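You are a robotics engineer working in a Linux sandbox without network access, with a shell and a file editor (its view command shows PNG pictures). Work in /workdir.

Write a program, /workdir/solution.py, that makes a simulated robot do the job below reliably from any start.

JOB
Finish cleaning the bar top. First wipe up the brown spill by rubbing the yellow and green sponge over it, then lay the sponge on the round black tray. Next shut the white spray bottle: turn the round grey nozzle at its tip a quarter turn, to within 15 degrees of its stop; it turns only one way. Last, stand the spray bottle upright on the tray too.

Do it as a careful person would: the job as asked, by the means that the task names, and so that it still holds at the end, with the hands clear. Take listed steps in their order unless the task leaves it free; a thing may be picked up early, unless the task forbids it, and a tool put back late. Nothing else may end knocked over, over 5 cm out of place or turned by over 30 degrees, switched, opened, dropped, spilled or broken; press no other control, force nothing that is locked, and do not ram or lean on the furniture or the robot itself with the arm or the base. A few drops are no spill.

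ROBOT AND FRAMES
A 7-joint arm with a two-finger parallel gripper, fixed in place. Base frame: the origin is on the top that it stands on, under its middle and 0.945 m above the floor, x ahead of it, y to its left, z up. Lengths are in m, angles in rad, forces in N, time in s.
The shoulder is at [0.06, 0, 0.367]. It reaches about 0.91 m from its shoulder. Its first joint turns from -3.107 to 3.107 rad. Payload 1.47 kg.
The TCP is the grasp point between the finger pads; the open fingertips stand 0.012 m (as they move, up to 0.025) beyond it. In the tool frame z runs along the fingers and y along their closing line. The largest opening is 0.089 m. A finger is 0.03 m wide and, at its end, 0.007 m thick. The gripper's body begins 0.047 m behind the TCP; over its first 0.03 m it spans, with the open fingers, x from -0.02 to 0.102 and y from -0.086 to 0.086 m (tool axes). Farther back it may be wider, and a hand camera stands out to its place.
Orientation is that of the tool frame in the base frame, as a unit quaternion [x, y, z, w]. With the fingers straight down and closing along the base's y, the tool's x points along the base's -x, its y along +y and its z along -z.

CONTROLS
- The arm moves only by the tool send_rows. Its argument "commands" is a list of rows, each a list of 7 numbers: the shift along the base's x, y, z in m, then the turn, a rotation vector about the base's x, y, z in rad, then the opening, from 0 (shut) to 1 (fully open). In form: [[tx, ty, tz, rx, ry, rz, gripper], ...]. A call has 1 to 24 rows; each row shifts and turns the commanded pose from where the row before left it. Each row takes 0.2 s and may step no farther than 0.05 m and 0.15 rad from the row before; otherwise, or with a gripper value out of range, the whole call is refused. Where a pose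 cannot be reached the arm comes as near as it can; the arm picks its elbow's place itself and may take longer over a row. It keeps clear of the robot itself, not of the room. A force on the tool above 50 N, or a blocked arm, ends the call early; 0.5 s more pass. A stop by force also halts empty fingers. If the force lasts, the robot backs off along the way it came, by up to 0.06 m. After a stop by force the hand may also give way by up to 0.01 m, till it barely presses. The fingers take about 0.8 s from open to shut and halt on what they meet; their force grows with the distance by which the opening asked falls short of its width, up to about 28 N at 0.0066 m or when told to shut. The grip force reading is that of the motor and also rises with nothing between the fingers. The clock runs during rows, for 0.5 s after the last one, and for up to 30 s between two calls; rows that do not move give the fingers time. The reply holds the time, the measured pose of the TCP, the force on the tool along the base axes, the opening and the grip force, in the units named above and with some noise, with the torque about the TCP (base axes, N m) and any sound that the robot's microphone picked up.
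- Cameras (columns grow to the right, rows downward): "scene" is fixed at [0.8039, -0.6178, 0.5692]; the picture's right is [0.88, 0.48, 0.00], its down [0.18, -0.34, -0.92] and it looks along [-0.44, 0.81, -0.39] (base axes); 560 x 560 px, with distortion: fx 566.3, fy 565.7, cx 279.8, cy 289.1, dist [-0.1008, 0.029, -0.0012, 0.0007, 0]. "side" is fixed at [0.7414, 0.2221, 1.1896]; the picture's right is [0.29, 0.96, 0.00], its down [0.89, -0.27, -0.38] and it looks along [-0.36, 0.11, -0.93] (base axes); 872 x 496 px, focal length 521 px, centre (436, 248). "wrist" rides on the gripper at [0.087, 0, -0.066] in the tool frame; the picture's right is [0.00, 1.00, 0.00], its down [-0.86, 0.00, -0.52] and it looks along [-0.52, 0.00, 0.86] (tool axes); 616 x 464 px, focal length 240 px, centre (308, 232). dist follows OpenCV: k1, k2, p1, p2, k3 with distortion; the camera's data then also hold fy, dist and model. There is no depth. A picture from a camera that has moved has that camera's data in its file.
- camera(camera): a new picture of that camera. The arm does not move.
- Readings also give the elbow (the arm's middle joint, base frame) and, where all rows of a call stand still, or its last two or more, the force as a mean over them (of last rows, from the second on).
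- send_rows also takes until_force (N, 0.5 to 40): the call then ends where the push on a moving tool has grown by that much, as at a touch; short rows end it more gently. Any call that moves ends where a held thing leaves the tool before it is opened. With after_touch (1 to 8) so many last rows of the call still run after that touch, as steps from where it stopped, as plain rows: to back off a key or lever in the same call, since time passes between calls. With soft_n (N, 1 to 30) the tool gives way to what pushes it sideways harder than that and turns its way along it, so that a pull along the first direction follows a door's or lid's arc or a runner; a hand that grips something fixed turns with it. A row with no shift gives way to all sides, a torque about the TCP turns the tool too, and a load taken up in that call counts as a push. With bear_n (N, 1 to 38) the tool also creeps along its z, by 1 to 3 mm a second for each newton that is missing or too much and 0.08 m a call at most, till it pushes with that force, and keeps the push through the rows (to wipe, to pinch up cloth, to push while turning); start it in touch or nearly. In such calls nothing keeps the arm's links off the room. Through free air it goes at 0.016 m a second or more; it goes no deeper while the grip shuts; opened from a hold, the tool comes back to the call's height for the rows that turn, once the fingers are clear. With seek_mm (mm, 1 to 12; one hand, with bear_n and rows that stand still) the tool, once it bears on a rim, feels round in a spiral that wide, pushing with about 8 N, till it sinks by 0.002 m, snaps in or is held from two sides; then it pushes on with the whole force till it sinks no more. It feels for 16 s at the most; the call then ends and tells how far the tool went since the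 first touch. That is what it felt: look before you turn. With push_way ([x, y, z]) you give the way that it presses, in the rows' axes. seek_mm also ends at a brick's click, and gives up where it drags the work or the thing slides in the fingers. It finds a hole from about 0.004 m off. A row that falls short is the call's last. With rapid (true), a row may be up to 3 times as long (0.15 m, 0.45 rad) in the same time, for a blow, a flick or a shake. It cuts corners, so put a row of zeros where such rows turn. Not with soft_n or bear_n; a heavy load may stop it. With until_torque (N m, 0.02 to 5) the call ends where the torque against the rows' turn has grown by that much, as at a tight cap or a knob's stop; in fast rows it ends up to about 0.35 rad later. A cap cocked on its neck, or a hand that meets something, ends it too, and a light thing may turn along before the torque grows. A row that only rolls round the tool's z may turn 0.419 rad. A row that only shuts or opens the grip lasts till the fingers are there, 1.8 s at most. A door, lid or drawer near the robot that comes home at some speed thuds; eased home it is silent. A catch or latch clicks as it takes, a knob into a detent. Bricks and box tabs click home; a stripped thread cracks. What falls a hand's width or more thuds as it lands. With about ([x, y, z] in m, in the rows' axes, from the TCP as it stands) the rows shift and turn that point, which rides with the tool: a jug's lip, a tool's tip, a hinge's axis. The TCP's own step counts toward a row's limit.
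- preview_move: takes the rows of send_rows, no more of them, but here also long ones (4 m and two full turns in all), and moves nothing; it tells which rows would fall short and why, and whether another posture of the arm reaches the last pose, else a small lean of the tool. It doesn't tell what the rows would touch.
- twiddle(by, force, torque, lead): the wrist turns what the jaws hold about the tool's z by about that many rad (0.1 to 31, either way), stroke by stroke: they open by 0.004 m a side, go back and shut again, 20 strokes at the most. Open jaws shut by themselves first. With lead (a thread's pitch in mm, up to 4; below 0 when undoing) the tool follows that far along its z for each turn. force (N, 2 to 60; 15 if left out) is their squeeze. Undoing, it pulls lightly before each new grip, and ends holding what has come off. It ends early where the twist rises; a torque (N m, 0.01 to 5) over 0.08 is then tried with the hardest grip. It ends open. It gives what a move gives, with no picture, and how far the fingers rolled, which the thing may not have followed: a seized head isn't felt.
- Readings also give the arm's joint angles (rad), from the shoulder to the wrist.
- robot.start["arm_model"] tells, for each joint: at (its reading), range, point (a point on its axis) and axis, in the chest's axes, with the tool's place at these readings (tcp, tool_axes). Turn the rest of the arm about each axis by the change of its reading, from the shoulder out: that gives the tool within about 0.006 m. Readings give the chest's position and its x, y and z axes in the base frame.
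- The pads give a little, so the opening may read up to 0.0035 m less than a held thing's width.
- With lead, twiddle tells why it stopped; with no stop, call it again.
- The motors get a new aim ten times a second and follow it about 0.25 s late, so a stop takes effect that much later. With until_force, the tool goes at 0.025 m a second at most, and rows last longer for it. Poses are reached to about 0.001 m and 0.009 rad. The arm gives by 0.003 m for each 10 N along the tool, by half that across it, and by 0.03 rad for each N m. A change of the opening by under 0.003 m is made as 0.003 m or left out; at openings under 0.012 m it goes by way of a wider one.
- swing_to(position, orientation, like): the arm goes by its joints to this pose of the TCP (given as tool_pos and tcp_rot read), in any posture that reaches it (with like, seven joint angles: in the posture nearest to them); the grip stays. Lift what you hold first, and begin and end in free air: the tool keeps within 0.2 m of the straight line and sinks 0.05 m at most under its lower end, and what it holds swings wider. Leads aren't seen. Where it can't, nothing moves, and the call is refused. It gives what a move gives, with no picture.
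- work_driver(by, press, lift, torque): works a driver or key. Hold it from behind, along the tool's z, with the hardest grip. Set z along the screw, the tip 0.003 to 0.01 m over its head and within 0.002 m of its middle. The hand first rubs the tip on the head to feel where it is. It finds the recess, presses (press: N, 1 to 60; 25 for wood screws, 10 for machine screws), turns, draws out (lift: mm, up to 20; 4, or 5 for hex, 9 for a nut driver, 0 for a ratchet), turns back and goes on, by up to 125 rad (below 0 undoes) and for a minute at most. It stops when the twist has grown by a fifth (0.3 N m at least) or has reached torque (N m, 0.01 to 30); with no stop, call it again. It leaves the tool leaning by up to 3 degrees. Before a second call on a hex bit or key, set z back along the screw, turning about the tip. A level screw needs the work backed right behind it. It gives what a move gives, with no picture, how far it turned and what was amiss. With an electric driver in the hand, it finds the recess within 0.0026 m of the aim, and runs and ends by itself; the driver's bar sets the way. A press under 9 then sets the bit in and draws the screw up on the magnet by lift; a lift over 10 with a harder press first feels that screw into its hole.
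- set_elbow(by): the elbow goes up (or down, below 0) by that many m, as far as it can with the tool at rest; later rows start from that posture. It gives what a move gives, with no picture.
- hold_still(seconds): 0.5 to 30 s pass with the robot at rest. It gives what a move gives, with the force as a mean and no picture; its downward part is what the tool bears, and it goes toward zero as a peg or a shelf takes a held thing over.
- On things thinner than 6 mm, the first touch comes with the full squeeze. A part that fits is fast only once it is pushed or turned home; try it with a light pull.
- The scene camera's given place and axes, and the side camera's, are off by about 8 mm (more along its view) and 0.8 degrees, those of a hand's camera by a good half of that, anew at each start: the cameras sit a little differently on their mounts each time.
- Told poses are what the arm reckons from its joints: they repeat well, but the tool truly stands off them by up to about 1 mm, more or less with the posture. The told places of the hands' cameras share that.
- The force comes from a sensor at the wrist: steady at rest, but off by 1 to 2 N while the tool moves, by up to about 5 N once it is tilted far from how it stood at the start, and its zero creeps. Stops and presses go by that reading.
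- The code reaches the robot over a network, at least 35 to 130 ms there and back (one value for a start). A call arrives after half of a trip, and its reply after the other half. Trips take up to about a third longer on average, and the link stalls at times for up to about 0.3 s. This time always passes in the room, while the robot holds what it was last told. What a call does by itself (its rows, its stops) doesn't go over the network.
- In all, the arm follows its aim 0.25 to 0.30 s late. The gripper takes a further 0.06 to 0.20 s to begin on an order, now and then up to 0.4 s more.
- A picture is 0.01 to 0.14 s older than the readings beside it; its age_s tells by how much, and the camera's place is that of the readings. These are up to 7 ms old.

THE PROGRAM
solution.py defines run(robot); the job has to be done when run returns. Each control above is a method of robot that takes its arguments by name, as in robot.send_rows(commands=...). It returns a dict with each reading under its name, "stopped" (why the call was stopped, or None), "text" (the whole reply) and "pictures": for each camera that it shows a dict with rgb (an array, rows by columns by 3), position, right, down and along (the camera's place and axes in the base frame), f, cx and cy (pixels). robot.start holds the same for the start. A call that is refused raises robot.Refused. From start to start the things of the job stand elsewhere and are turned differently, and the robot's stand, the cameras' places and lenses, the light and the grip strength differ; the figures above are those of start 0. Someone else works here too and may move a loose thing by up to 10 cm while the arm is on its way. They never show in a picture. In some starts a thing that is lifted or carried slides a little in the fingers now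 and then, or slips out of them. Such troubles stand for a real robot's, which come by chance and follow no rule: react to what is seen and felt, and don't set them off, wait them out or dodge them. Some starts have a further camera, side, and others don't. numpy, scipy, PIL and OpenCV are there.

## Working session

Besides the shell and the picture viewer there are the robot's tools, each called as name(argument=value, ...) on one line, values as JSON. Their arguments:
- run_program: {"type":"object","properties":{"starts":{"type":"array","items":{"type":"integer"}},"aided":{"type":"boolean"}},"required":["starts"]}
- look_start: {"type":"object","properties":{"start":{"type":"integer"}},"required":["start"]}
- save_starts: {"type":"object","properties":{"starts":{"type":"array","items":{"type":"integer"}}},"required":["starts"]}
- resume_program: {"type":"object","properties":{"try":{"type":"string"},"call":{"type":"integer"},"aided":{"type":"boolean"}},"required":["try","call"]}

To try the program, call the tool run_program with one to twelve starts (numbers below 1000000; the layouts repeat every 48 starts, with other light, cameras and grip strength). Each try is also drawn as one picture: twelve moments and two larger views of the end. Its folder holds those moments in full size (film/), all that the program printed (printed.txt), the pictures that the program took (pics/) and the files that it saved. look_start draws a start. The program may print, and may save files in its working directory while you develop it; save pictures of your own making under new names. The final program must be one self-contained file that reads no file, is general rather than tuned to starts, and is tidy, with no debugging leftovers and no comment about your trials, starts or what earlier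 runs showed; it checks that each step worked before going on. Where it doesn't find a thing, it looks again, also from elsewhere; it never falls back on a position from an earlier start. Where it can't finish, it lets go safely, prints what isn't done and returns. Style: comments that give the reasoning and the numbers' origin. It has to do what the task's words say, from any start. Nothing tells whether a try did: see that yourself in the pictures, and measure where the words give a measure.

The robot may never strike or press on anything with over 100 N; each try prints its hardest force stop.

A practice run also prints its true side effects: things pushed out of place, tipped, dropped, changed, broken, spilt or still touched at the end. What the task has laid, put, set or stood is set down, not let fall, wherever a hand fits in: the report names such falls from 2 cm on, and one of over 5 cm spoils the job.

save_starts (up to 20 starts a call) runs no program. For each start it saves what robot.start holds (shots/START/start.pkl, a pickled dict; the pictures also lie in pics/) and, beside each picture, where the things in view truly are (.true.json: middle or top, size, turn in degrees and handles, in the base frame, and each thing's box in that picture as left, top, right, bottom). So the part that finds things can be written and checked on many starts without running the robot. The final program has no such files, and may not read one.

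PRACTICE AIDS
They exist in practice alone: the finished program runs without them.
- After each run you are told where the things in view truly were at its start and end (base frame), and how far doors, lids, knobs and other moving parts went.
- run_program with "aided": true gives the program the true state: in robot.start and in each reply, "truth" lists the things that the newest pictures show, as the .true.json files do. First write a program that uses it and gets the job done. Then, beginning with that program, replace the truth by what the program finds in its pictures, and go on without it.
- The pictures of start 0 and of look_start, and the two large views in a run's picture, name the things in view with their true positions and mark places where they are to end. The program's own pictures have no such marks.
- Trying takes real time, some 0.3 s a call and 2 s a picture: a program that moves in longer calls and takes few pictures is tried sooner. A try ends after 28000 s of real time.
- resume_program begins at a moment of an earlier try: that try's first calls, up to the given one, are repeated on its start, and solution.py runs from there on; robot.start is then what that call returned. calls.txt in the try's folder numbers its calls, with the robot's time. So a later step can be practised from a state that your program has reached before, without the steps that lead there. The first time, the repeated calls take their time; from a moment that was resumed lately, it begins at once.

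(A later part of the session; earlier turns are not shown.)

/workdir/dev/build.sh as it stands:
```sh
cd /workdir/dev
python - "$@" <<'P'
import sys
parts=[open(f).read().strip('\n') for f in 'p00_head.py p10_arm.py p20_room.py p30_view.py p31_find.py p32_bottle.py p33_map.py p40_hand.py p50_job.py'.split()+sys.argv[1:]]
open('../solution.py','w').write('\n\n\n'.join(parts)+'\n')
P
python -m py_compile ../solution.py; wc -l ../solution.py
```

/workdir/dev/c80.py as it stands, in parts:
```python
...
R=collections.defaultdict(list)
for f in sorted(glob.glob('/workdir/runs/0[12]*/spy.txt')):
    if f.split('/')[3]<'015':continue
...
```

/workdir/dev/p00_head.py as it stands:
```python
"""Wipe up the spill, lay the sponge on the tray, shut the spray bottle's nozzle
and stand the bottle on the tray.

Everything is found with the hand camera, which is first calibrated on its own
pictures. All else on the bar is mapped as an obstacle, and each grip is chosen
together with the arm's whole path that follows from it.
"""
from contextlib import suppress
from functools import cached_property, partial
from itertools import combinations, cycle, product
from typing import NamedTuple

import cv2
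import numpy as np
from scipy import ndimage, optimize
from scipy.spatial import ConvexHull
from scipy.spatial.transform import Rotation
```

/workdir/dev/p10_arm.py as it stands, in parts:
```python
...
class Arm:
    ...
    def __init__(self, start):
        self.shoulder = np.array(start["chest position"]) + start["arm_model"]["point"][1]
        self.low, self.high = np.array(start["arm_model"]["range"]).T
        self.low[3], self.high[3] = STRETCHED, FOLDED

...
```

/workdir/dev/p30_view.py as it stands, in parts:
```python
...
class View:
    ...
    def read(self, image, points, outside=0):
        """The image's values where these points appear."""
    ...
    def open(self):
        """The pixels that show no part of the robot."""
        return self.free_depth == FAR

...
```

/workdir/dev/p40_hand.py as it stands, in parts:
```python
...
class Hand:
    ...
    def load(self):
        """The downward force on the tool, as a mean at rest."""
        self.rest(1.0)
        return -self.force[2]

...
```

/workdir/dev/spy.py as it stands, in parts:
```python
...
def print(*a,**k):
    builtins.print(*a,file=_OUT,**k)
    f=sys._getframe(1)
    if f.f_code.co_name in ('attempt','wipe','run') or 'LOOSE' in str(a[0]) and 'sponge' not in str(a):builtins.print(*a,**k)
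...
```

```bash
cd /workdir/dev; sh build.sh; grep -n -i "spy\|fault\|probe\|truth\|pickle\|open(\|start [0-9]\|trial\b\|debug" ../solution.py | cut -c1-160; grep -n "print(" ../solution.py | cut -c1-150; python -m pyflakes ../solution.py 2>&1 | head; awk 'length>120' ../solution.py | wc -l; cp ../solution.py clean_29.py; md5sum ../solution.py; ls ../runs/028_start211 ../runs/028_start211/film; ls ../runs/028_start211/pics | head -5; sed -n '1,3p;120,124p' ../runs/028_start211/calls.txt | cut -c1-250
```

```text
2096 ../solution.py
318:        self.random = np.random.default_rng(0)
647:    def open(self):
732:    """Points on a level plane; by default over all that is in reach."""
857:    for _, x, rest, used in sorted(trials, key=lambda trial: -trial[0])[:5]:
1018:        starts += [(start, used) for start, _ in sorted(trials, key=lambda trial: -trial[1])[:3]]
1020:    return max((fit for fit in fits if fit[0]), key=lambda fit: bottle_match(fit[1], fit[0]), default=[None])[0]
1532:        """Update the sponge, by default from where the hand is; tells whether
1446:                print(f"{step.__name__}: {trouble}")
1819:            print("After three rubbings the bar could not be seen to be quite clean.")
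2094:            print("Not done:", "; ".join(name for _, name in steps[k:]))
2096:    print("The spill is wiped up, the nozzle is shut, and sponge and bottle are on the tray.")
python3.13: No module named pyflakes
0
fa828e351b86645340254d84f6425256  ../solution.py
../runs/028_start211:
calls.txt
film
film.png
log.pkl
pics
printed.txt
solution.py
spy.txt

../runs/028_start211/film:
00_0s.png
01_18s.png
02_50s.png
03_77s.png
04_99s.png
05_118s.png
06_151s.png
07_180s.png
08_224s.png
09_266s.png
10_347s.png
11_407s.png
000_scene.json
000_scene.png
000_side.json
000_side.png
000_wrist.json
1 1.0 s send_rows
2 2.3 s swing_to
3 3.4 s hold_still
120 178.2 s hold_still
121 178.3 s camera
122 180.3 s send_rows
123 181.3 s hold_still
124 181.4 s camera
```

run_program(starts=[240,241,242,243,244,245])

```text
start 240: the program ran to its end; ended at 296 s after 194 calls; force stops 0; side effects: none; picture: runs/029_start240/film.png
truly, at the start (base frame, m): sponge middle [0.609, 0.528, 0.016]; round tray middle [0.636, 0.212, 0.012], turned -135.0 degrees; spray bottle nozzle middle [0.264, 0.327, 0.259], turned to 90.0 degrees (shut 0.0, open 90.0); spray bottle middle [0.312, 0.315, 0.135], turned -13.0 degrees; spray bottle trigger middle [0.276, 0.324, 0.225], turned to -0.0 degrees (shut 0.0, open 20.0); plain tall glass middle [0.484, -0.039, 0.113], turned -135.0 degrees
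truly, at the end (base frame, m): sponge middle [0.659, 0.283, 0.02]; round tray middle [0.636, 0.212, 0.012], turned -135.0 degrees; spray bottle nozzle middle [0.515, 0.185, 0.263], turned to 0.1 degrees (shut 0.0, open 90.0); spray bottle middle [0.564, 0.181, 0.139], turned -5.0 degrees; spray bottle trigger middle [0.527, 0.184, 0.229], turned to -0.0 degrees (shut 0.0, open 20.0); ice cube middle [0.786, -0.01, 0.221], turned -128.0 degrees; ice cube middle [0.773, 0.001, 0.194], turned -141.0 degrees; ice cube middle [0.796, 0.02, 0.194], turned -137.0 degrees; twist-off cap middle [0.912, 0.368, 0.226], turned -105.0 degrees; sugar-rimmed glass middle [0.79, 0.004, 0.113], turned -135.0 degrees; plain tall glass middle [0.484, -0.039, 0.113], turned -135.0 degrees; scored flap middle [0.786, 0.363, 0.095], turned to 0.0 degrees (shut 0.0, open 80.0); ring pull middle [0.795, 0.383, 0.097], turned to -0.0 degrees (shut 0.0, open 85.0); pour spout middle [1.031, 0.267, 0.301], turned -111.0 degrees
truly, parts that move: spray bottle nozzle turns from 0 (shut) to 90 (open) degrees: 90 at the start, -0 to 90 on the way, 0.1 at the end; spray bottle trigger turns from 0 (shut) to 20 (open) degrees: -0 at the start, -0 to -0 on the way, -0 at the end; ring pull turns from 0 (shut) to 85 (open) degrees: -0 at the start, -0 to -0 on the way, -0 at the end; scored flap turns from 0 (shut) to 80 (open) degrees: 0 at the start, 0 to 0 on the way, 0 at the end; top bar drawer unit drawer slides from 0 (shut) to 475 (open) mm: 0 at the start, 0 to 0 on the way, 0 at the end
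The spill is wiped up, the nozzle is shut, and sponge and bottle are on the tray.

start 241: the program ran to its end; ended at 316 s after 206 calls; force stops 0; side effects: none; picture: runs/029_start241/film.png
truly, at the start (base frame, m): sponge middle [0.503, 0.632, 0.016]; round tray middle [0.636, 0.212, 0.012], turned -135.0 degrees; spray bottle nozzle middle [0.228, 0.227, 0.259], turned to 90.0 degrees (shut 0.0, open 90.0); spray bottle middle [0.274, 0.245, 0.135], turned 21.0 degrees; spray bottle trigger middle [0.24, 0.232, 0.225], turned to -0.0 degrees (shut 0.0, open 20.0)
truly, at the end (base frame, m): sponge middle [0.698, 0.258, 0.02]; round tray middle [0.636, 0.212, 0.012], turned -135.0 degrees; spray bottle nozzle middle [0.53, 0.173, 0.263], turned to 0.0 degrees (shut 0.0, open 90.0); spray bottle middle [0.555, 0.215, 0.139], turned 59.0 degrees; spray bottle trigger middle [0.536, 0.184, 0.229], turned to -0.0 degrees (shut 0.0, open 20.0); ice cube middle [0.786, -0.01, 0.221], turned -128.0 degrees; ice cube middle [0.773, 0.001, 0.194], turned -141.0 degrees; ice cube middle [0.796, 0.02, 0.194], turned -137.0 degrees; plain tall glass middle [0.484, -0.039, 0.113], turned -135.0 degrees; sugar-rimmed glass middle [0.79, 0.004, 0.113], turned -135.0 degrees; scored flap middle [0.786, 0.363, 0.095], turned to 0.0 degrees (shut 0.0, open 80.0); coaster middle [0.403, 0.113, 0.003], turned -127.0 degrees
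truly, parts that move: spray bottle nozzle turns from 0 (shut) to 90 (open) degrees: 90 at the start, -0 to 90 on the way, 0 at the end; spray bottle trigger turns from 0 (shut) to 20 (open) degrees: -0 at the start, -0 to -0 on the way, -0 at the end; ring pull turns from 0 (shut) to 85 (open) degrees: -0 at the start, -0 to -0 on the way, -0 at the end; scored flap turns from 0 (shut) to 80 (open) degrees: 0 at the start, 0 to 0 on the way, 0 at the end
The spill is wiped up, the nozzle is shut, and sponge and bottle are on the tray.

start 242: the program ran to its end; ended at 328 s after 224 calls; force stops 0; side effects: none; picture: runs/029_start242/film.png
truly, at the start (base frame, m): sponge middle [0.587, 0.629, 0.016]; round tray middle [0.636, 0.212, 0.012], turned -135.0 degrees; spray bottle nozzle middle [0.155, 0.185, 0.259], turned to 90.0 degrees (shut 0.0, open 90.0); spray bottle middle [0.204, 0.181, 0.135], turned -4.0 degrees; spray bottle trigger middle [0.167, 0.184, 0.225], turned to -0.0 degrees (shut 0.0, open 20.0)
truly, at the end (base frame, m): sponge middle [0.708, 0.215, 0.02]; round tray middle [0.636, 0.212, 0.012], turned -135.0 degrees; spray bottle nozzle middle [0.532, 0.179, 0.263], turned to 2.4 degrees (shut 0.0, open 90.0); spray bottle middle [0.573, 0.206, 0.139], turned 33.0 degrees; spray bottle trigger middle [0.542, 0.186, 0.229], turned to -0.0 degrees (shut 0.0, open 20.0); ice cube middle [0.786, -0.01, 0.221], turned -128.0 degrees; ice cube middle [0.773, 0.001, 0.194], turned -141.0 degrees; ice cube middle [0.796, 0.019, 0.194], turned -137.0 degrees; ice cube middle [0.801, -0.014, 0.195], turned -141.0 degrees; plain tall glass middle [0.484, -0.039, 0.113], turned -135.0 degrees; sugar-rimmed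 glass middle [0.79, 0.004, 0.113], turned -135.0 degrees
truly, parts that move: spray bottle nozzle turns from 0 (shut) to 90 (open) degrees: 90 at the start, 2.4 to 90 on the way, 2.4 at the end; spray bottle trigger turns from 0 (shut) to 20 (open) degrees: -0 at the start, -0 to -0 on the way, -0 at the end; ring pull turns from 0 (shut) to 85 (open) degrees: -0 at the start, -0 to -0 on the way, -0 at the end; scored flap turns from 0 (shut) to 80 (open) degrees: 0 at the start, 0 to 0 on the way, 0 at the end; top bar drawer unit drawer slides from 0 (shut) to 475 (open) mm: 0 at the start, 0 to 0 on the way, 0 at the end
The spill is wiped up, the nozzle is shut, and sponge and bottle are on the tray.

start 243: the program ran to its end; ended at 287 s after 189 calls; force stops 0; side effects: none; picture: runs/029_start243/film.png
truly, at the start (base frame, m): sponge middle [0.807, 0.02, 0.016]; round tray middle [0.5, -0.3, 0.012], turned 180.0 degrees; spray bottle nozzle middle [0.317, 0.109, 0.259], turned to 90.0 degrees (shut 0.0, open 90.0); spray bottle middle [0.346, 0.069, 0.135], turned -54.0 degrees; ice cube middle [0.448, -0.563, 0.221], turned -173.0 degrees; ice cube middle [0.447, -0.546, 0.194], turned 174.0 degrees; ice cube middle [0.476, -0.549, 0.194], turned 178.0 degrees; plain tall glass middle [0.215, -0.37, 0.113], turned 180.0 degrees; spray bottle trigger middle [0.324, 0.099, 0.225], turned to -0.0 degrees (shut 0.0, open 20.0)
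truly, at the end (base frame, m): sponge middle [0.527, -0.368, 0.02]; round tray middle [0.5, -0.3, 0.012], turned 180.0 degrees; spray bottle nozzle middle [0.398, -0.22, 0.263], turned to 0.5 degrees (shut 0.0, open 90.0); spray bottle middle [0.426, -0.261, 0.139], turned -56.0 degrees; spray bottle trigger middle [0.405, -0.23, 0.229], turned to -0.0 degrees (shut 0.0, open 20.0); ice cube middle [0.448, -0.563, 0.221], turned -173.0 degrees; ice cube middle [0.447, -0.546, 0.194], turned 174.0 degrees; ice cube middle [0.476, -0.549, 0.194], turned 178.0 degrees; twist-off cap middle [0.805, -0.385, 0.226], turned -150.0 degrees; sugar-rimmed glass middle [0.461, -0.556, 0.113], turned 180.0 degrees; plain tall glass middle [0.215, -0.37, 0.113], turned 180.0 degrees; scored flap middle [0.712, -0.3, 0.095], turned to 0.0 degrees (shut 0.0, open 80.0); ring pull middle [0.733, -0.292, 0.097], turned to -0.0 degrees (shut 0.0, open 85.0); pour spout middle [0.818, -0.54, 0.301], turned -156.0 degrees
truly, parts that move: spray bottle nozzle turns from 0 (shut) to 90 (open) degrees: 90 at the start, 0.5 to 90 on the way, 0.5 at the end; spray bottle trigger turns from 0 (shut) to 20 (open) degrees: -0 at the start, -0 to -0 on the way, -0 at the end; ring pull turns from 0 (shut) to 85 (open) degrees: -0 at the start, -0 to -0 on the way, -0 at the end; scored flap turns from 0 (shut) to 80 (open) degrees: 0 at the start, 0 to 0 on the way, 0 at the end; top bar drawer unit drawer slides from 0 (shut) to 475 (open) mm: 0 at the start, 0 to 0 on the way, 0 at the end; second bar drawer unit drawer slides from 0 (shut) to 475 (open) mm: 0 at the start, 0 to 0 on the way, 0 at the end
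The spill is wiped up, the nozzle is shut, and sponge and bottle are on the tray.

start 244: the program ran to its end; ended at 282 s after 189 calls; force stops 0; side effects: none; picture: runs/029_start244/film.png
truly, at the start (base frame, m): sponge middle [0.279, -0.135, 0.016]; round tray middle [0.636, -0.212, 0.012], turned -45.0 degrees; spray bottle nozzle middle [0.552, -0.629, 0.259], turned to 90.0 degrees (shut 0.0, open 90.0); spray bottle middle [0.599, -0.644, 0.135], turned -18.0 degrees
truly, at the end (base frame, m): sponge middle [0.64, -0.133, 0.02]; round tray middle [0.636, -0.212, 0.012], turned -45.0 degrees; spray bottle nozzle middle [0.589, -0.292, 0.263], turned to 0.0 degrees (shut 0.0, open 90.0); spray bottle middle [0.636, -0.305, 0.139], turned -15.0 degrees; spray bottle trigger middle [0.601, -0.295, 0.229], turned to -0.0 degrees (shut 0.0, open 20.0); ice cube middle [0.859, -0.062, 0.221], turned -38.0 degrees; ice cube middle [0.829, -0.053, 0.194], turned -47.0 degrees; twist-off cap middle [0.481, 0.064, 0.226], turned -15.0 degrees; ice cube middle [0.848, -0.075, 0.194], turned -51.0 degrees; scored flap middle [0.486, -0.062, 0.095], turned to 0.0 degrees (shut 0.0, open 80.0); ring pull middle [0.466, -0.053, 0.097], turned to -0.0 degrees (shut 0.0, open 85.0); lemon-lime soda can middle [0.474, -0.056, 0.05], turned -25.0 degrees; pour spout middle [0.581, 0.183, 0.301], turned -21.0 degrees
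truly, parts that move: spray bottle nozzle turns from 0 (shut) to 90 (open) degrees: 90 at the start, -0 to 90 on the way, 0 at the end; spray bottle trigger turns from 0 (shut) to 20 (open) degrees: -0 at the start, -0 to -0 on the way, -0 at the end; ring pull turns from 0 (shut) to 85 (open) degrees: -0 at the start, -0 to -0 on the way, -0 at the end; scored flap turns from 0 (shut) to 80 (open) degrees: 0 at the start, 0 to 0 on the way, 0 at the end; top bar drawer unit drawer slides from 0 (shut) to 475 (open) mm: 0 at the start, 0 to 0 on the way, 0 at the end
The spill is wiped up, the nozzle is shut, and sponge and bottle are on the tray.

start 245: the program ran to its end; ended at 306 s after 213 calls; force stops 0; side effects: none; picture: runs/029_start245/film.png
truly, at the start (base frame, m): sponge middle [0.274, 0.052, 0.016]; round tray middle [0.6, 0.3, 0.012], turned 0.0 degrees; spray bottle nozzle middle [0.824, -0.084, 0.259], turned to 90.0 degrees (shut 0.0, open 90.0); spray bottle middle [0.812, -0.036, 0.135], turned 104.0 degrees; twist-off cap middle [0.295, 0.385, 0.226], turned 30.0 degrees
truly, at the end (base frame, m): sponge middle [0.525, 0.314, 0.02]; round tray middle [0.6, 0.3, 0.012], turned 0.0 degrees; spray bottle nozzle middle [0.691, 0.21, 0.263], turned to 1.2 degrees (shut 0.0, open 90.0); spray bottle middle [0.651, 0.239, 0.139], turned 144.0 degrees; spray bottle trigger middle [0.681, 0.217, 0.229], turned to -0.0 degrees (shut 0.0, open 20.0); twist-off cap middle [0.295, 0.385, 0.226], turned 30.0 degrees; scored flap middle [0.388, 0.3, 0.095], turned to 0.0 degrees (shut 0.0, open 80.0); ring pull middle [0.367, 0.292, 0.097], turned to -0.0 degrees (shut 0.0, open 85.0); pour spout middle [0.282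, 0.54, 0.301], turned 24.0 degrees; ice cube middle [0.624, 0.549, 0.194], turned -2.0 degrees; ice cube middle [0.651, 0.563, 0.221], turned 7.0 degrees; ice cube middle [0.653, 0.546, 0.194], turned -6.0 degrees; ice cube middle [0.643, 0.576, 0.195], turned -6.0 degrees; lemon-lime soda can middle [0.375, 0.295, 0.05], turned 20.0 degrees; peach bellini bottle middle [0.295, 0.385, 0.113], turned 30.0 degrees; sugar-rimmed glass middle [0.638, 0.556, 0.113], turned 0.0 degrees
truly, parts that move: spray bottle nozzle turns from 0 (shut) to 90 (open) degrees: 90 at the start, 1.2 to 90 on the way, 1.2 at the end; spray bottle trigger turns from 0 (shut) to 20 (open) degrees: -0 at the start, -0 to -0 on the way, -0 at the end; ring pull turns from 0 (shut) to 85 (open) degrees: -0 at the start, -0 to -0 on the way, -0 at the end; scored flap turns from 0 (shut) to 80 (open) degrees: 0 at the start, 0 to 0 on the way, 0 at the end; top bar drawer unit drawer slides from 0 (shut) to 475 (open) mm: 0 at the start, 0 to 0 on the way, 0 at the end; second bar drawer unit drawer slides from 0 (shut) to 475 (open) mm: 0 at the start, 0 to 0 on the way, 0 at the end
The spill is wiped up, the nozzle is shut, and sponge and bottle are on the tray.
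```

```bash
cd /workdir/dev; cat > spillcheck.py <<'E'
# before/after crops of the spill's place from the scene camera, rectified onto the bar
import sys,glob,json,cv2,numpy as np
from scipy import ndimage
tiles=[]
for d in sys.argv[1:]:
    d='/workdir/runs/'+d;c=json.load(open(d+'/pics/000_scene.json'));F=sorted(glob.glob(d+'/film/*.png'))
    a,b=(cv2.imread(f) for f in (F[0],F[-1]))
    R=np.array([c['right'],c['down'],c['along']]);K=np.array([[c['f'],0,c['cx']],[0,c.get('fy',c['f']),c['cy']],[0,0,1.]])
    s=.002;X,Y=np.meshgrid(np.arange(0,1.05,s),np.arange(-.85,.85,s),indexing='ij');P=(np.stack([X,Y,0*X],-1)-c['position'])@R.T
    u=cv2.projectPoints(P.reshape(-1,3),np.zeros(3),np.zeros(3),K,np.array(c.get('dist',[0]*5),float))[0].reshape(*X.shape,2).astype(np.float32)
    u[(P[...,2]<.1)|(np.hypot(P[...,0],P[...,1])>.8*P[...,2])]=-9
    A,B=(cv2.remap(i,u,None,cv2.INTER_LINEAR) for i in (a,b))
    def br(I):
        I=cv2.GaussianBlur(I.astype(np.float32),(0,0),1)+5;return np.log(I[...,2]/I[...,0]),np.log(I[...,2]/I[...,1]),I[...,1]
    (ra,ga,la),(rb,gb,lb)=br(A),br(B)
    m=ndimage.binary_opening((ra-rb>.15)&(ga-gb>.05)&(la>.5*lb)&(lb>110),iterations=3);L,n=ndimage.label(m)
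    if not n:print(d,'NO CHANGE');i,j=260,425
    else:
        k=1+np.bincount(L.ravel())[1:].argmax();blob=L==k;i,j=np.argwhere(blob).mean(0).astype(int)
        ring=ndimage.binary_dilation(blob,iterations=14)&~ndimage.binary_dilation(blob,iterations=8)
        base=np.median(rb[ring]);half=(np.median(ra[blob])-np.median(ra[ring]))/2
        print(d.split('/')[-1],'spill at %.2f %.2f, %.0f cm2; still brown %.1f%%'%(X[i,j],Y[i,j],blob.sum()*s*s*1e4,100*(rb[ndimage.binary_dilation(blob,iterations=4)]-base>half).mean()))
    r=50;t=np.vstack([cv2.resize(np.pad(I,((r,r),(r,r),(0,0)))[i:i+2*r,j:j+2*r],(150,150)) for I in (A,B)])
    cv2.putText(t,d.split('start')[-1],(3,14),0,.5,(255,0,0),1);tiles.append(np.pad(t,((0,4),(0,4),(0,0))))
while len(tiles)%6:tiles.append(0*tiles[0])
cv2.imwrite('/workdir/dev/spills.png',np.vstack([np.hstack(tiles[k:k+6]) for k in range(0,len(tiles),6)]))
E
python spillcheck.py $(cd ../runs; ls -d 029_*)
```

```text
/workdir/runs/029_start240 NO CHANGE
/workdir/runs/029_start241 NO CHANGE
/workdir/runs/029_start242 NO CHANGE
029_start243 spill at 0.08 -0.23, 128 cm2; still brown 0.0%
/workdir/runs/029_start244 NO CHANGE
029_start245 spill at 0.86 0.82, 64 cm2; still brown 0.0%
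```

View /workdir/dev/spills.png

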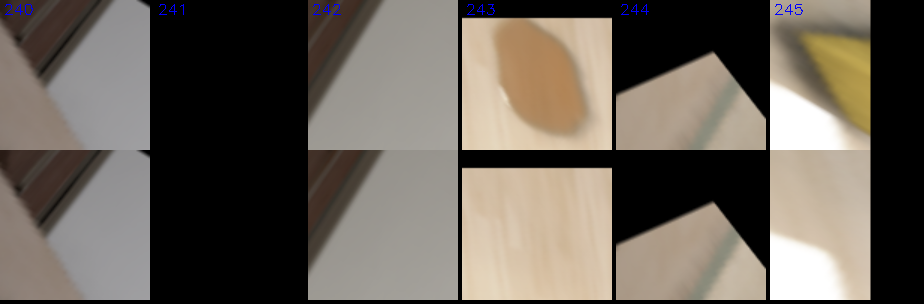

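```bash
cd /workdir/runs; python - <<'E'
import cv2,glob,numpy as np
T=[]
for d in ('029_start240','029_start245'):
    F=sorted(glob.glob(d+'/film/*.png'));a=cv2.imread(F[0]);b=cv2.imread(d+'/pics/000_scene.png');print(a.shape,b.shape,open(d+'/pics/000_scene.json').read()[:400])
    T+=[cv2.resize(i,(300,300)) for i in (a,b)]
cv2.imwrite('../dev/v.png',np.hstack(T))
E
ls 029_start240/pics | tr '\n' ' ' | cut -c1-600
```

```text
(400, 640, 3) (560, 560, 3) {"position": [-0.3908, 0.6828, 0.4775], "right": [-0.5113, -0.8594, 0.0], "down": [-0.1791, 0.1066, -0.978], "along": [0.8405, -0.5001, -0.2085], "f": 465.9, "cx": 279.8, "cy": 289.1, "fy": 465.4, "dist": [-0.1008, 0.029, -0.0012, 0.0007, 0], "model": "radial", "age_s": 0.035}
(400, 640, 3) (560, 560, 3) {"position": [0.002, -0.7837, 0.4202], "right": [0.8056, -0.5925, 0.0], "down": [-0.1102, -0.1498, -0.9826], "along": [0.5822, 0.7915, -0.1859], "f": 563.3, "cx": 279.8, "cy": 289.1, "fy": 562.8, "dist": [-0.1008, 0.029, -0.0012, 0.0007, 0], "model": "radial", "age_s": 0.053}
000_scene.json 000_scene.png 000_side.json 000_side.png 000_wrist.json 000_wrist.png 005_wrist.json 005_wrist.png 009_wrist.json 009_wrist.png 014_wrist.json 014_wrist.png 018_wrist.json 018_wrist.png 023_wrist.json 023_wrist.png 028_wrist.json 028_wrist.png 031_wrist.json 031_wrist.png 035_wrist.json 035_wrist.png 038_wrist.json 038_wrist.png 042_wrist.json 042_wrist.png 046_wrist.json 046_wrist.png 049_wrist.json 049_wrist.png 053_wrist.json 053_wrist.png 058_wrist.json 058_wrist.png 063_wrist.json 063_wrist.png 083_wrist.json 083_wrist.png 087_wrist.json 087_wrist.png 091_wrist.json 091_wri
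```

View /workdir/dev/v.png

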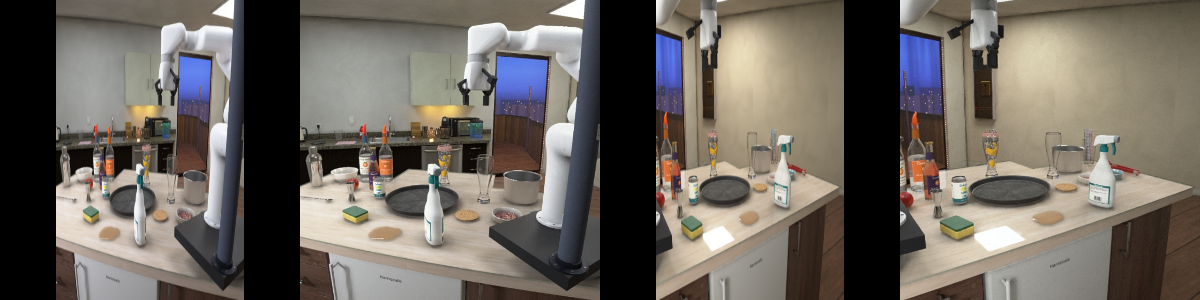

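```bash
cd /workdir/dev; sed -i 's/a,b=(cv2.imread(f) for f in (F\[0\],F\[-1\]))/a,b=(cv2.resize(cv2.imread(f)[:,120:520],(560,560),interpolation=cv2.INTER_CUBIC) for f in (F[0],F[-1]))/; s/m=ndimage.binary_opening((ra-rb>.15)&(ga-gb>.05)/m=ndimage.binary_opening((ra-rb>.15)\&(ra-rb<.75)\&(ga-gb>.05)/' spillcheck.py; python spillcheck.py $(cd ../runs; ls -d 029_*)
```

```text
029_start240 spill at 0.45 0.46, 86 cm2; still brown 0.0%
029_start241 spill at 0.44 0.46, 86 cm2; still brown 0.0%
029_start242 spill at 0.94 0.09, 99 cm2; still brown 3.3%
029_start243 spill at 0.25 -0.48, 190 cm2; still brown 0.8%
029_start244 spill at 0.44 -0.40, 65 cm2; still brown 0.0%
029_start245 spill at 0.93 0.71, 371 cm2; still brown 0.3%
```

View /workdir/dev/spills.png

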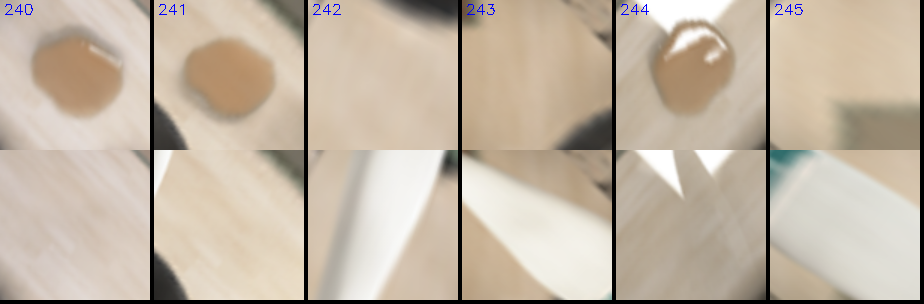

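```bash
cd /workdir/dev; python - <<'E'
s=open('spillcheck.py').read()
s=s.replace("m=ndimage.binary_opening((ra-rb>.15)","around=cv2.resize(ndimage.median_filter(ra[::5,::5],21),ra.shape[::-1]);m=ndimage.binary_opening((ra-around>.15)&(ra-rb>.15)")
open('spillcheck.py','w').write(s)
E
python spillcheck.py $(cd ../runs; ls -d 029_*)
```

```text
029_start240 spill at 0.45 0.46, 85 cm2; still brown 0.0%
029_start241 spill at 0.44 0.46, 83 cm2; still brown 0.0%
029_start242 spill at 0.43 0.46, 79 cm2; still brown 0.0%
029_start243 spill at 0.51 0.02, 85 cm2; still brown 0.0%
029_start244 spill at 0.44 -0.40, 64 cm2; still brown 0.0%
029_start245 spill at 0.60 0.04, 90 cm2; still brown 0.0%
```

View /workdir/dev/spills.png

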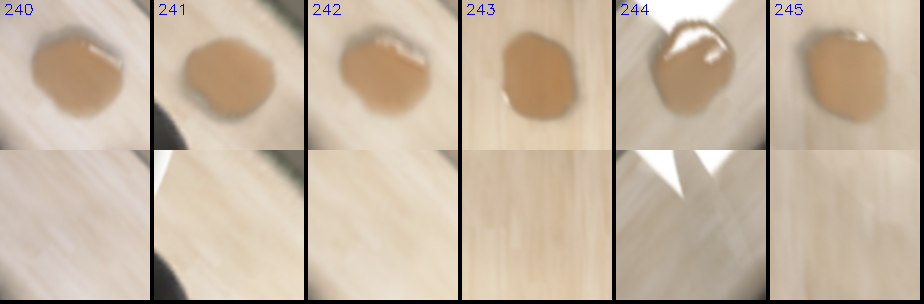

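run_program(starts=[246,247,248,249,250,251])

```text
start 246: the program ran to its end; ended at 351 s after 233 calls; force stops 0; side effects: none; picture: runs/030_start246/film.png
truly, at the start (base frame, m): sponge middle [0.702, 0.548, 0.016]; round tray middle [0.636, 0.212, 0.012], turned -135.0 degrees; spray bottle nozzle middle [0.184, 0.163, 0.259], turned to 90.0 degrees (shut 0.0, open 90.0); spray bottle middle [0.233, 0.163, 0.135], turned 0.0 degrees; spray bottle trigger middle [0.196, 0.163, 0.225], turned to -0.0 degrees (shut 0.0, open 20.0); coaster middle [0.403, 0.113, 0.003], turned -127.0 degrees
truly, at the end (base frame, m): sponge middle [0.705, 0.222, 0.02]; round tray middle [0.636, 0.212, 0.012], turned -135.0 degrees; spray bottle nozzle middle [0.528, 0.19, 0.263], turned to 2.2 degrees (shut 0.0, open 90.0); spray bottle middle [0.573, 0.21, 0.139], turned 24.0 degrees; spray bottle trigger middle [0.539, 0.196, 0.229], turned to -0.0 degrees (shut 0.0, open 20.0); ice cube middle [0.786, -0.01, 0.221], turned -128.0 degrees; ice cube middle [0.773, 0.001, 0.194], turned -141.0 degrees; ice cube middle [0.796, 0.02, 0.194], turned -137.0 degrees
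truly, parts that move: spray bottle nozzle turns from 0 (shut) to 90 (open) degrees: 90 at the start, 2.2 to 90 on the way, 2.2 at the end; spray bottle trigger turns from 0 (shut) to 20 (open) degrees: -0 at the start, -0 to -0 on the way, -0 at the end; scored flap turns from 0 (shut) to 80 (open) degrees: 0 at the start, 0 to 0 on the way, 0 at the end; ring pull turns from 0 (shut) to 85 (open) degrees: -0 at the start, -0 to -0 on the way, -0 at the end; top bar drawer unit drawer slides from 0 (shut) to 475 (open) mm: 0 at the start, 0 to 0 on the way, 0 at the end; second bar drawer unit drawer slides from 0 (shut) to 475 (open) mm: 0 at the start, 0 to 0 on the way, 0 at the end
The spill is wiped up, the nozzle is shut, and sponge and bottle are on the tray.

start 247: the program ran to its end; ended at 313 s after 205 calls; force stops 0; side effects: none; picture: runs/030_start247/film.png
truly, at the start (base frame, m): sponge middle [0.192, -0.11, 0.016]; round tray middle [0.636, -0.212, 0.012], turned -45.0 degrees; spray bottle nozzle middle [0.573, -0.629, 0.259], turned to 90.0 degrees (shut 0.0, open 90.0); spray bottle middle [0.622, -0.634, 0.135], turned -6.0 degrees; twist-off cap middle [0.481, 0.064, 0.226], turned -15.0 degrees; ring pull middle [0.466, -0.053, 0.097], turned to -0.0 degrees (shut 0.0, open 85.0); scored flap middle [0.486, -0.062, 0.095], turned to 0.0 degrees (shut 0.0, open 80.0); pour spout middle [0.474, 0.219, 0.307], turned -21.0 degrees; lemon-lime soda can middle [0.474, -0.057, 0.05], turned -25.0 degrees; pour spout middle [0.581, 0.182, 0.301], turned -21.0 degrees; spirit measure middle [0.339, -0.035, 0.044], turned -45.0 degrees; peach bellini bottle middle [0.481, 0.064, 0.113], turned -15.0 degrees
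truly, at the end (base frame, m): sponge middle [0.635, -0.137, 0.02]; round tray middle [0.636, -0.212, 0.012], turned -45.0 degrees; spray bottle nozzle middle [0.642, -0.266, 0.263], turned to 0.0 degrees (shut 0.0, open 90.0); spray bottle middle [0.691, -0.272, 0.139], turned -7.0 degrees; spray bottle trigger middle [0.655, -0.267, 0.229], turned to -0.0 degrees (shut 0.0, open 20.0); ice cube middle [0.859, -0.063, 0.221], turned -38.0 degrees; ice cube middle [0.829, -0.053, 0.194], turned -47.0 degrees; twist-off cap middle [0.481, 0.064, 0.226], turned -15.0 degrees; scored flap middle [0.486, -0.062, 0.095], turned to 0.0 degrees (shut 0.0, open 80.0); ring pull middle [0.466, -0.053, 0.097], turned to -0.0 degrees (shut 0.0, open 85.0); lemon-lime soda can middle [0.474, -0.057, 0.05], turned -25.0 degrees
truly, parts that move: spray bottle nozzle turns from 0 (shut) to 90 (open) degrees: 90 at the start, -0 to 90 on the way, 0 at the end; ring pull turns from 0 (shut) to 85 (open) degrees: -0 at the start, -0 to -0 on the way, -0 at the end; scored flap turns from 0 (shut) to 80 (open) degrees: 0 at the start, 0 to 0 on the way, 0 at the end; spray bottle trigger turns from 0 (shut) to 20 (open) degrees: -0 at the start, -0 to -0 on the way, -0 at the end; top bar drawer unit drawer slides from 0 (shut) to 475 (open) mm: 0 at the start, 0 to 0 on the way, 0 at the end; second bar drawer unit drawer slides from 0 (shut) to 475 (open) mm: 0 at the start, 0 to 0 on the way, 0 at the end
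The spill is wiped up, the nozzle is shut, and sponge and bottle are on the tray.

start 248: the program ran to its end; ended at 323 s after 219 calls; force stops 0; side effects: none; picture: runs/030_start248/film.png
truly, at the start (base frame, m): sponge middle [0.605, 0.663, 0.016]; round tray middle [0.636, 0.212, 0.012], turned -135.0 degrees; spray bottle nozzle middle [0.219, 0.186, 0.259], turned to 90.0 degrees (shut 0.0, open 90.0); spray bottle middle [0.24, 0.142, 0.135], turned -65.0 degrees; spray bottle trigger middle [0.225, 0.175, 0.225], turned to -0.0 degrees (shut 0.0, open 20.0)
truly, at the end (base frame, m): sponge middle [0.71, 0.225, 0.02]; round tray middle [0.636, 0.212, 0.012], turned -135.0 degrees; spray bottle nozzle middle [0.496, 0.183, 0.263], turned to 0.0 degrees (shut 0.0, open 90.0); spray bottle middle [0.543, 0.196, 0.139], turned 15.0 degrees; spray bottle trigger middle [0.508, 0.186, 0.229], turned to -0.0 degrees (shut 0.0, open 20.0); ice cube middle [0.786, -0.01, 0.221], turned -128.0 degrees; ice cube middle [0.773, 0.001, 0.194], turned -141.0 degrees; ice cube middle [0.796, 0.019, 0.194], turned -137.0 degrees; twist-off cap middle [0.912, 0.368, 0.226], turned -105.0 degrees; sugar-rimmed glass middle [0.79, 0.004, 0.113], turned -135.0 degrees; plain tall glass middle [0.484, -0.039, 0.113], turned -135.0 degrees; scored flap middle [0.786, 0.363, 0.095], turned to 0.0 degrees (shut 0.0, open 80.0); pour spout middle [1.031, 0.267, 0.301], turned -111.0 degrees
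truly, parts that move: spray bottle nozzle turns from 0 (shut) to 90 (open) degrees: 90 at the start, 0 to 90 on the way, 0 at the end; spray bottle trigger turns from 0 (shut) to 20 (open) degrees: -0 at the start, -0 to -0 on the way, -0 at the end; top bar drawer unit drawer slides from 0 (shut) to 475 (open) mm: 0 at the start, 0 to 0 on the way, 0 at the end; scored flap turns from 0 (shut) to 80 (open) degrees: 0 at the start, 0 to 0 on the way, 0 at the end
The spill is wiped up, the nozzle is shut, and sponge and bottle are on the tray.

start 249: the program ran to its end; ended at 338 s after 221 calls; force stops 0; side effects: none; picture: runs/030_start249/film.png
truly, at the start (base frame, m): sponge middle [0.182, -0.067, 0.016]; round tray middle [0.566, -0.141, 0.012], turned -45.0 degrees; spray bottle nozzle middle [0.586, -0.592, 0.259], turned to 90.0 degrees (shut 0.0, open 90.0); spray bottle middle [0.601, -0.545, 0.135], turned 72.0 degrees
truly, at the end (base frame, m): sponge middle [0.559, -0.067, 0.02]; round tray middle [0.566, -0.141, 0.012], turned -45.0 degrees; spray bottle nozzle middle [0.591, -0.279, 0.263], turned to 2.2 degrees (shut 0.0, open 90.0); spray bottle middle [0.574, -0.233, 0.139], turned 110.0 degrees; twist-off cap middle [0.41, 0.134, 0.226], turned -15.0 degrees; pour spout middle [0.511, 0.253, 0.301], turned -21.0 degrees; scored flap middle [0.415, 0.008, 0.095], turned to 0.0 degrees (shut 0.0, open 80.0); ring pull middle [0.395, 0.018, 0.097], turned to -0.0 degrees (shut 0.0, open 85.0); pour spout middle [0.403, 0.29, 0.307], turned -21.0 degrees; peach bellini bottle middle [0.41, 0.134, 0.113], turned -15.0 degrees; lemon-lime soda can middle [0.403, 0.014, 0.05], turned -25.0 degrees; spray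 bottle trigger middle [0.587, -0.268, 0.229], turned to -0.0 degrees (shut 0.0, open 20.0); ice cube middle [0.758, 0.018, 0.194], turned -47.0 degrees; ice cube middle [0.788, 0.008, 0.221], turned -38.0 degrees; ice cube middle [0.777, -0.005, 0.194], turned -51.0 degrees; peach vodka bottle middle [0.511, 0.253, 0.143], turned -21.0 degrees
truly, parts that move: spray bottle nozzle turns from 0 (shut) to 90 (open) degrees: 90 at the start, 2.2 to 90 on the way, 2.2 at the end; spray bottle trigger turns from 0 (shut) to 20 (open) degrees: -0 at the start, -0 to -0 on the way, -0 at the end; scored flap turns from 0 (shut) to 80 (open) degrees: 0 at the start, 0 to 0 on the way, 0 at the end; ring pull turns from 0 (shut) to 85 (open) degrees: -0 at the start, -0 to -0 on the way, -0 at the end
The spill is wiped up, the nozzle is shut, and sponge and bottle are on the tray.

start 250: the program ran to its end; ended at 310 s after 208 calls; force stops 0; side effects: none; picture: runs/030_start250/film.png
truly, at the start (base frame, m): sponge middle [0.579, 0.583, 0.016]; round tray middle [0.566, 0.142, 0.012], turned -135.0 degrees; spray bottle nozzle middle [0.232, 0.184, 0.259], turned to 90.0 degrees (shut 0.0, open 90.0); spray bottle middle [0.277, 0.205, 0.135], turned 25.0 degrees; spray bottle trigger middle [0.244, 0.19, 0.225], turned to -0.0 degrees (shut 0.0, open 20.0)
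truly, at the end (base frame, m): sponge middle [0.638, 0.124, 0.02]; round tray middle [0.566, 0.142, 0.012], turned -135.0 degrees; spray bottle nozzle middle [0.446, 0.085, 0.263], turned to 0.1 degrees (shut 0.0, open 90.0); spray bottle middle [0.491, 0.105, 0.139], turned 24.0 degrees; spray bottle trigger middle [0.458, 0.09, 0.229], turned to -0.0 degrees (shut 0.0, open 20.0); ice cube middle [0.715, -0.081, 0.221], turned -128.0 degrees; ice cube middle [0.702, -0.07, 0.194], turned -141.0 degrees; ice cube middle [0.725, -0.051, 0.194], turned -137.0 degrees; ice cube middle [0.73, -0.084, 0.195], turned -141.0 degrees
truly, parts that move: spray bottle nozzle turns from 0 (shut) to 90 (open) degrees: 90 at the start, 0 to 90 on the way, 0.1 at the end; spray bottle trigger turns from 0 (shut) to 20 (open) degrees: -0 at the start, -0 to -0 on the way, -0 at the end; scored flap turns from 0 (shut) to 80 (open) degrees: 0 at the start, 0 to 0 on the way, 0 at the end; ring pull turns from 0 (shut) to 85 (open) degrees: -0 at the start, -0 to -0 on the way, -0 at the end; top bar drawer unit drawer slides from 0 (shut) to 475 (open) mm: 0 at the start, 0 to 0 on the way, 0 at the end; second bar drawer unit drawer slides from 0 (shut) to 475 (open) mm: 0 at the start, 0 to 0 on the way, 0 at the end
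The spill is wiped up, the nozzle is shut, and sponge and bottle are on the tray.

start 251: the program ran to its end; ended at 305 s after 196 calls; force stops 0; side effects: none; picture: runs/030_start251/film.png
truly, at the start (base frame, m): sponge middle [0.505, 0.584, 0.016]; round tray middle [0.601, 0.177, 0.012], turned -135.0 degrees; spray bottle nozzle middle [0.217, 0.2, 0.259], turned to 90.0 degrees (shut 0.0, open 90.0); spray bottle middle [0.266, 0.198, 0.135], turned -2.0 degrees; spray bottle trigger middle [0.23, 0.2, 0.225], turned to -0.0 degrees (shut 0.0, open 20.0)
truly, at the end (base frame, m): sponge middle [0.657, 0.219, 0.02]; round tray middle [0.601, 0.177, 0.012], turned -135.0 degrees; spray bottle nozzle middle [0.476, 0.152, 0.263], turned to 0.0 degrees (shut 0.0, open 90.0); spray bottle middle [0.517, 0.181, 0.139], turned 35.0 degrees; spray bottle trigger middle [0.487, 0.16, 0.229], turned to -0.0 degrees (shut 0.0, open 20.0); ice cube middle [0.751, -0.045, 0.221], turned -128.0 degrees; ice cube middle [0.737, -0.035, 0.194], turned -141.0 degrees; ice cube middle [0.76, -0.016, 0.194], turned -137.0 degrees; peach chunk middle [0.731, -0.018, 0.169], turned -120.0 degrees; ice cube middle [0.744, -0.02, 0.156], turned -174.0 degrees
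truly, parts that move: spray bottle nozzle turns from 0 (shut) to 90 (open) degrees: 90 at the start, -0 to 90 on the way, 0 at the end; spray bottle trigger turns from 0 (shut) to 20 (open) degrees: -0 at the start, -0 to -0 on the way, -0 at the end; ring pull turns from 0 (shut) to 85 (open) degrees: -0 at the start, -0 to -0 on the way, -0 at the end; scored flap turns from 0 (shut) to 80 (open) degrees: 0 at the start, 0 to 0 on the way, 0 at the end; top bar drawer unit drawer slides from 0 (shut) to 475 (open) mm: 0 at the start, 0 to 0 on the way, 0 at the end
The spill is wiped up, the nozzle is shut, and sponge and bottle are on the tray.
```

```bash
cd /workdir/dev; python spillcheck.py $(cd ../runs; ls -d 030_*); python -c "
import numpy as np
r=np.random.default_rng(5);print([int(48*r.integers(100,20000)+k) for k in range(12,48)])"
```

```text
030_start246 spill at 0.46 0.44, 77 cm2; still brown 0.0%
030_start247 spill at 0.38 -0.43, 63 cm2; still brown 0.0%
030_start248 spill at 0.42 0.44, 89 cm2; still brown 0.0%
030_start249 spill at 0.36 -0.33, 77 cm2; still brown 0.0%
030_start250 spill at 0.37 0.37, 55 cm2; still brown 0.0%
030_start251 spill at 0.40 0.43, 82 cm2; still brown 0.0%
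[645516, 773725, 26414, 776559, 452656, 497009, 606786, 277795, 940436, 56325, 270262, 371015, 550392, 394969, 130010, 48027, 5788, 51389, 146958, 959215, 187232, 627969, 721474, 228803, 274404, 420277, 256262, 935367, 174568, 862265, 766794, 811243, 115388, 379629, 604702, 475775]
```

View /workdir/dev/spills.png

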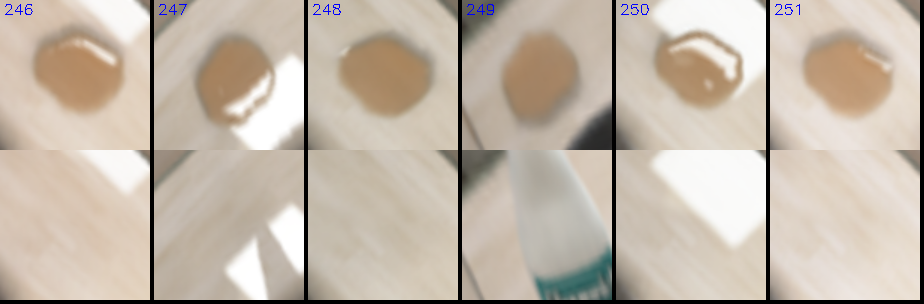

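```bash
cd /workdir/dev; python - <<'E'
s=open('spillcheck.py').read()
s=s.replace("for I in (A,B)])","for I in (A,cv2.remap(cv2.resize(cv2.imread(F[9])[:,120:520],(560,560),interpolation=cv2.INTER_CUBIC),u,None,cv2.INTER_LINEAR),B)])").replace("(150,150)","(120,120)")
open('spillcheck.py','w').write(s)
E
python spillcheck.py 030_start249
```

```text
030_start249 spill at 0.36 -0.33, 77 cm2; still brown 0.0%
```

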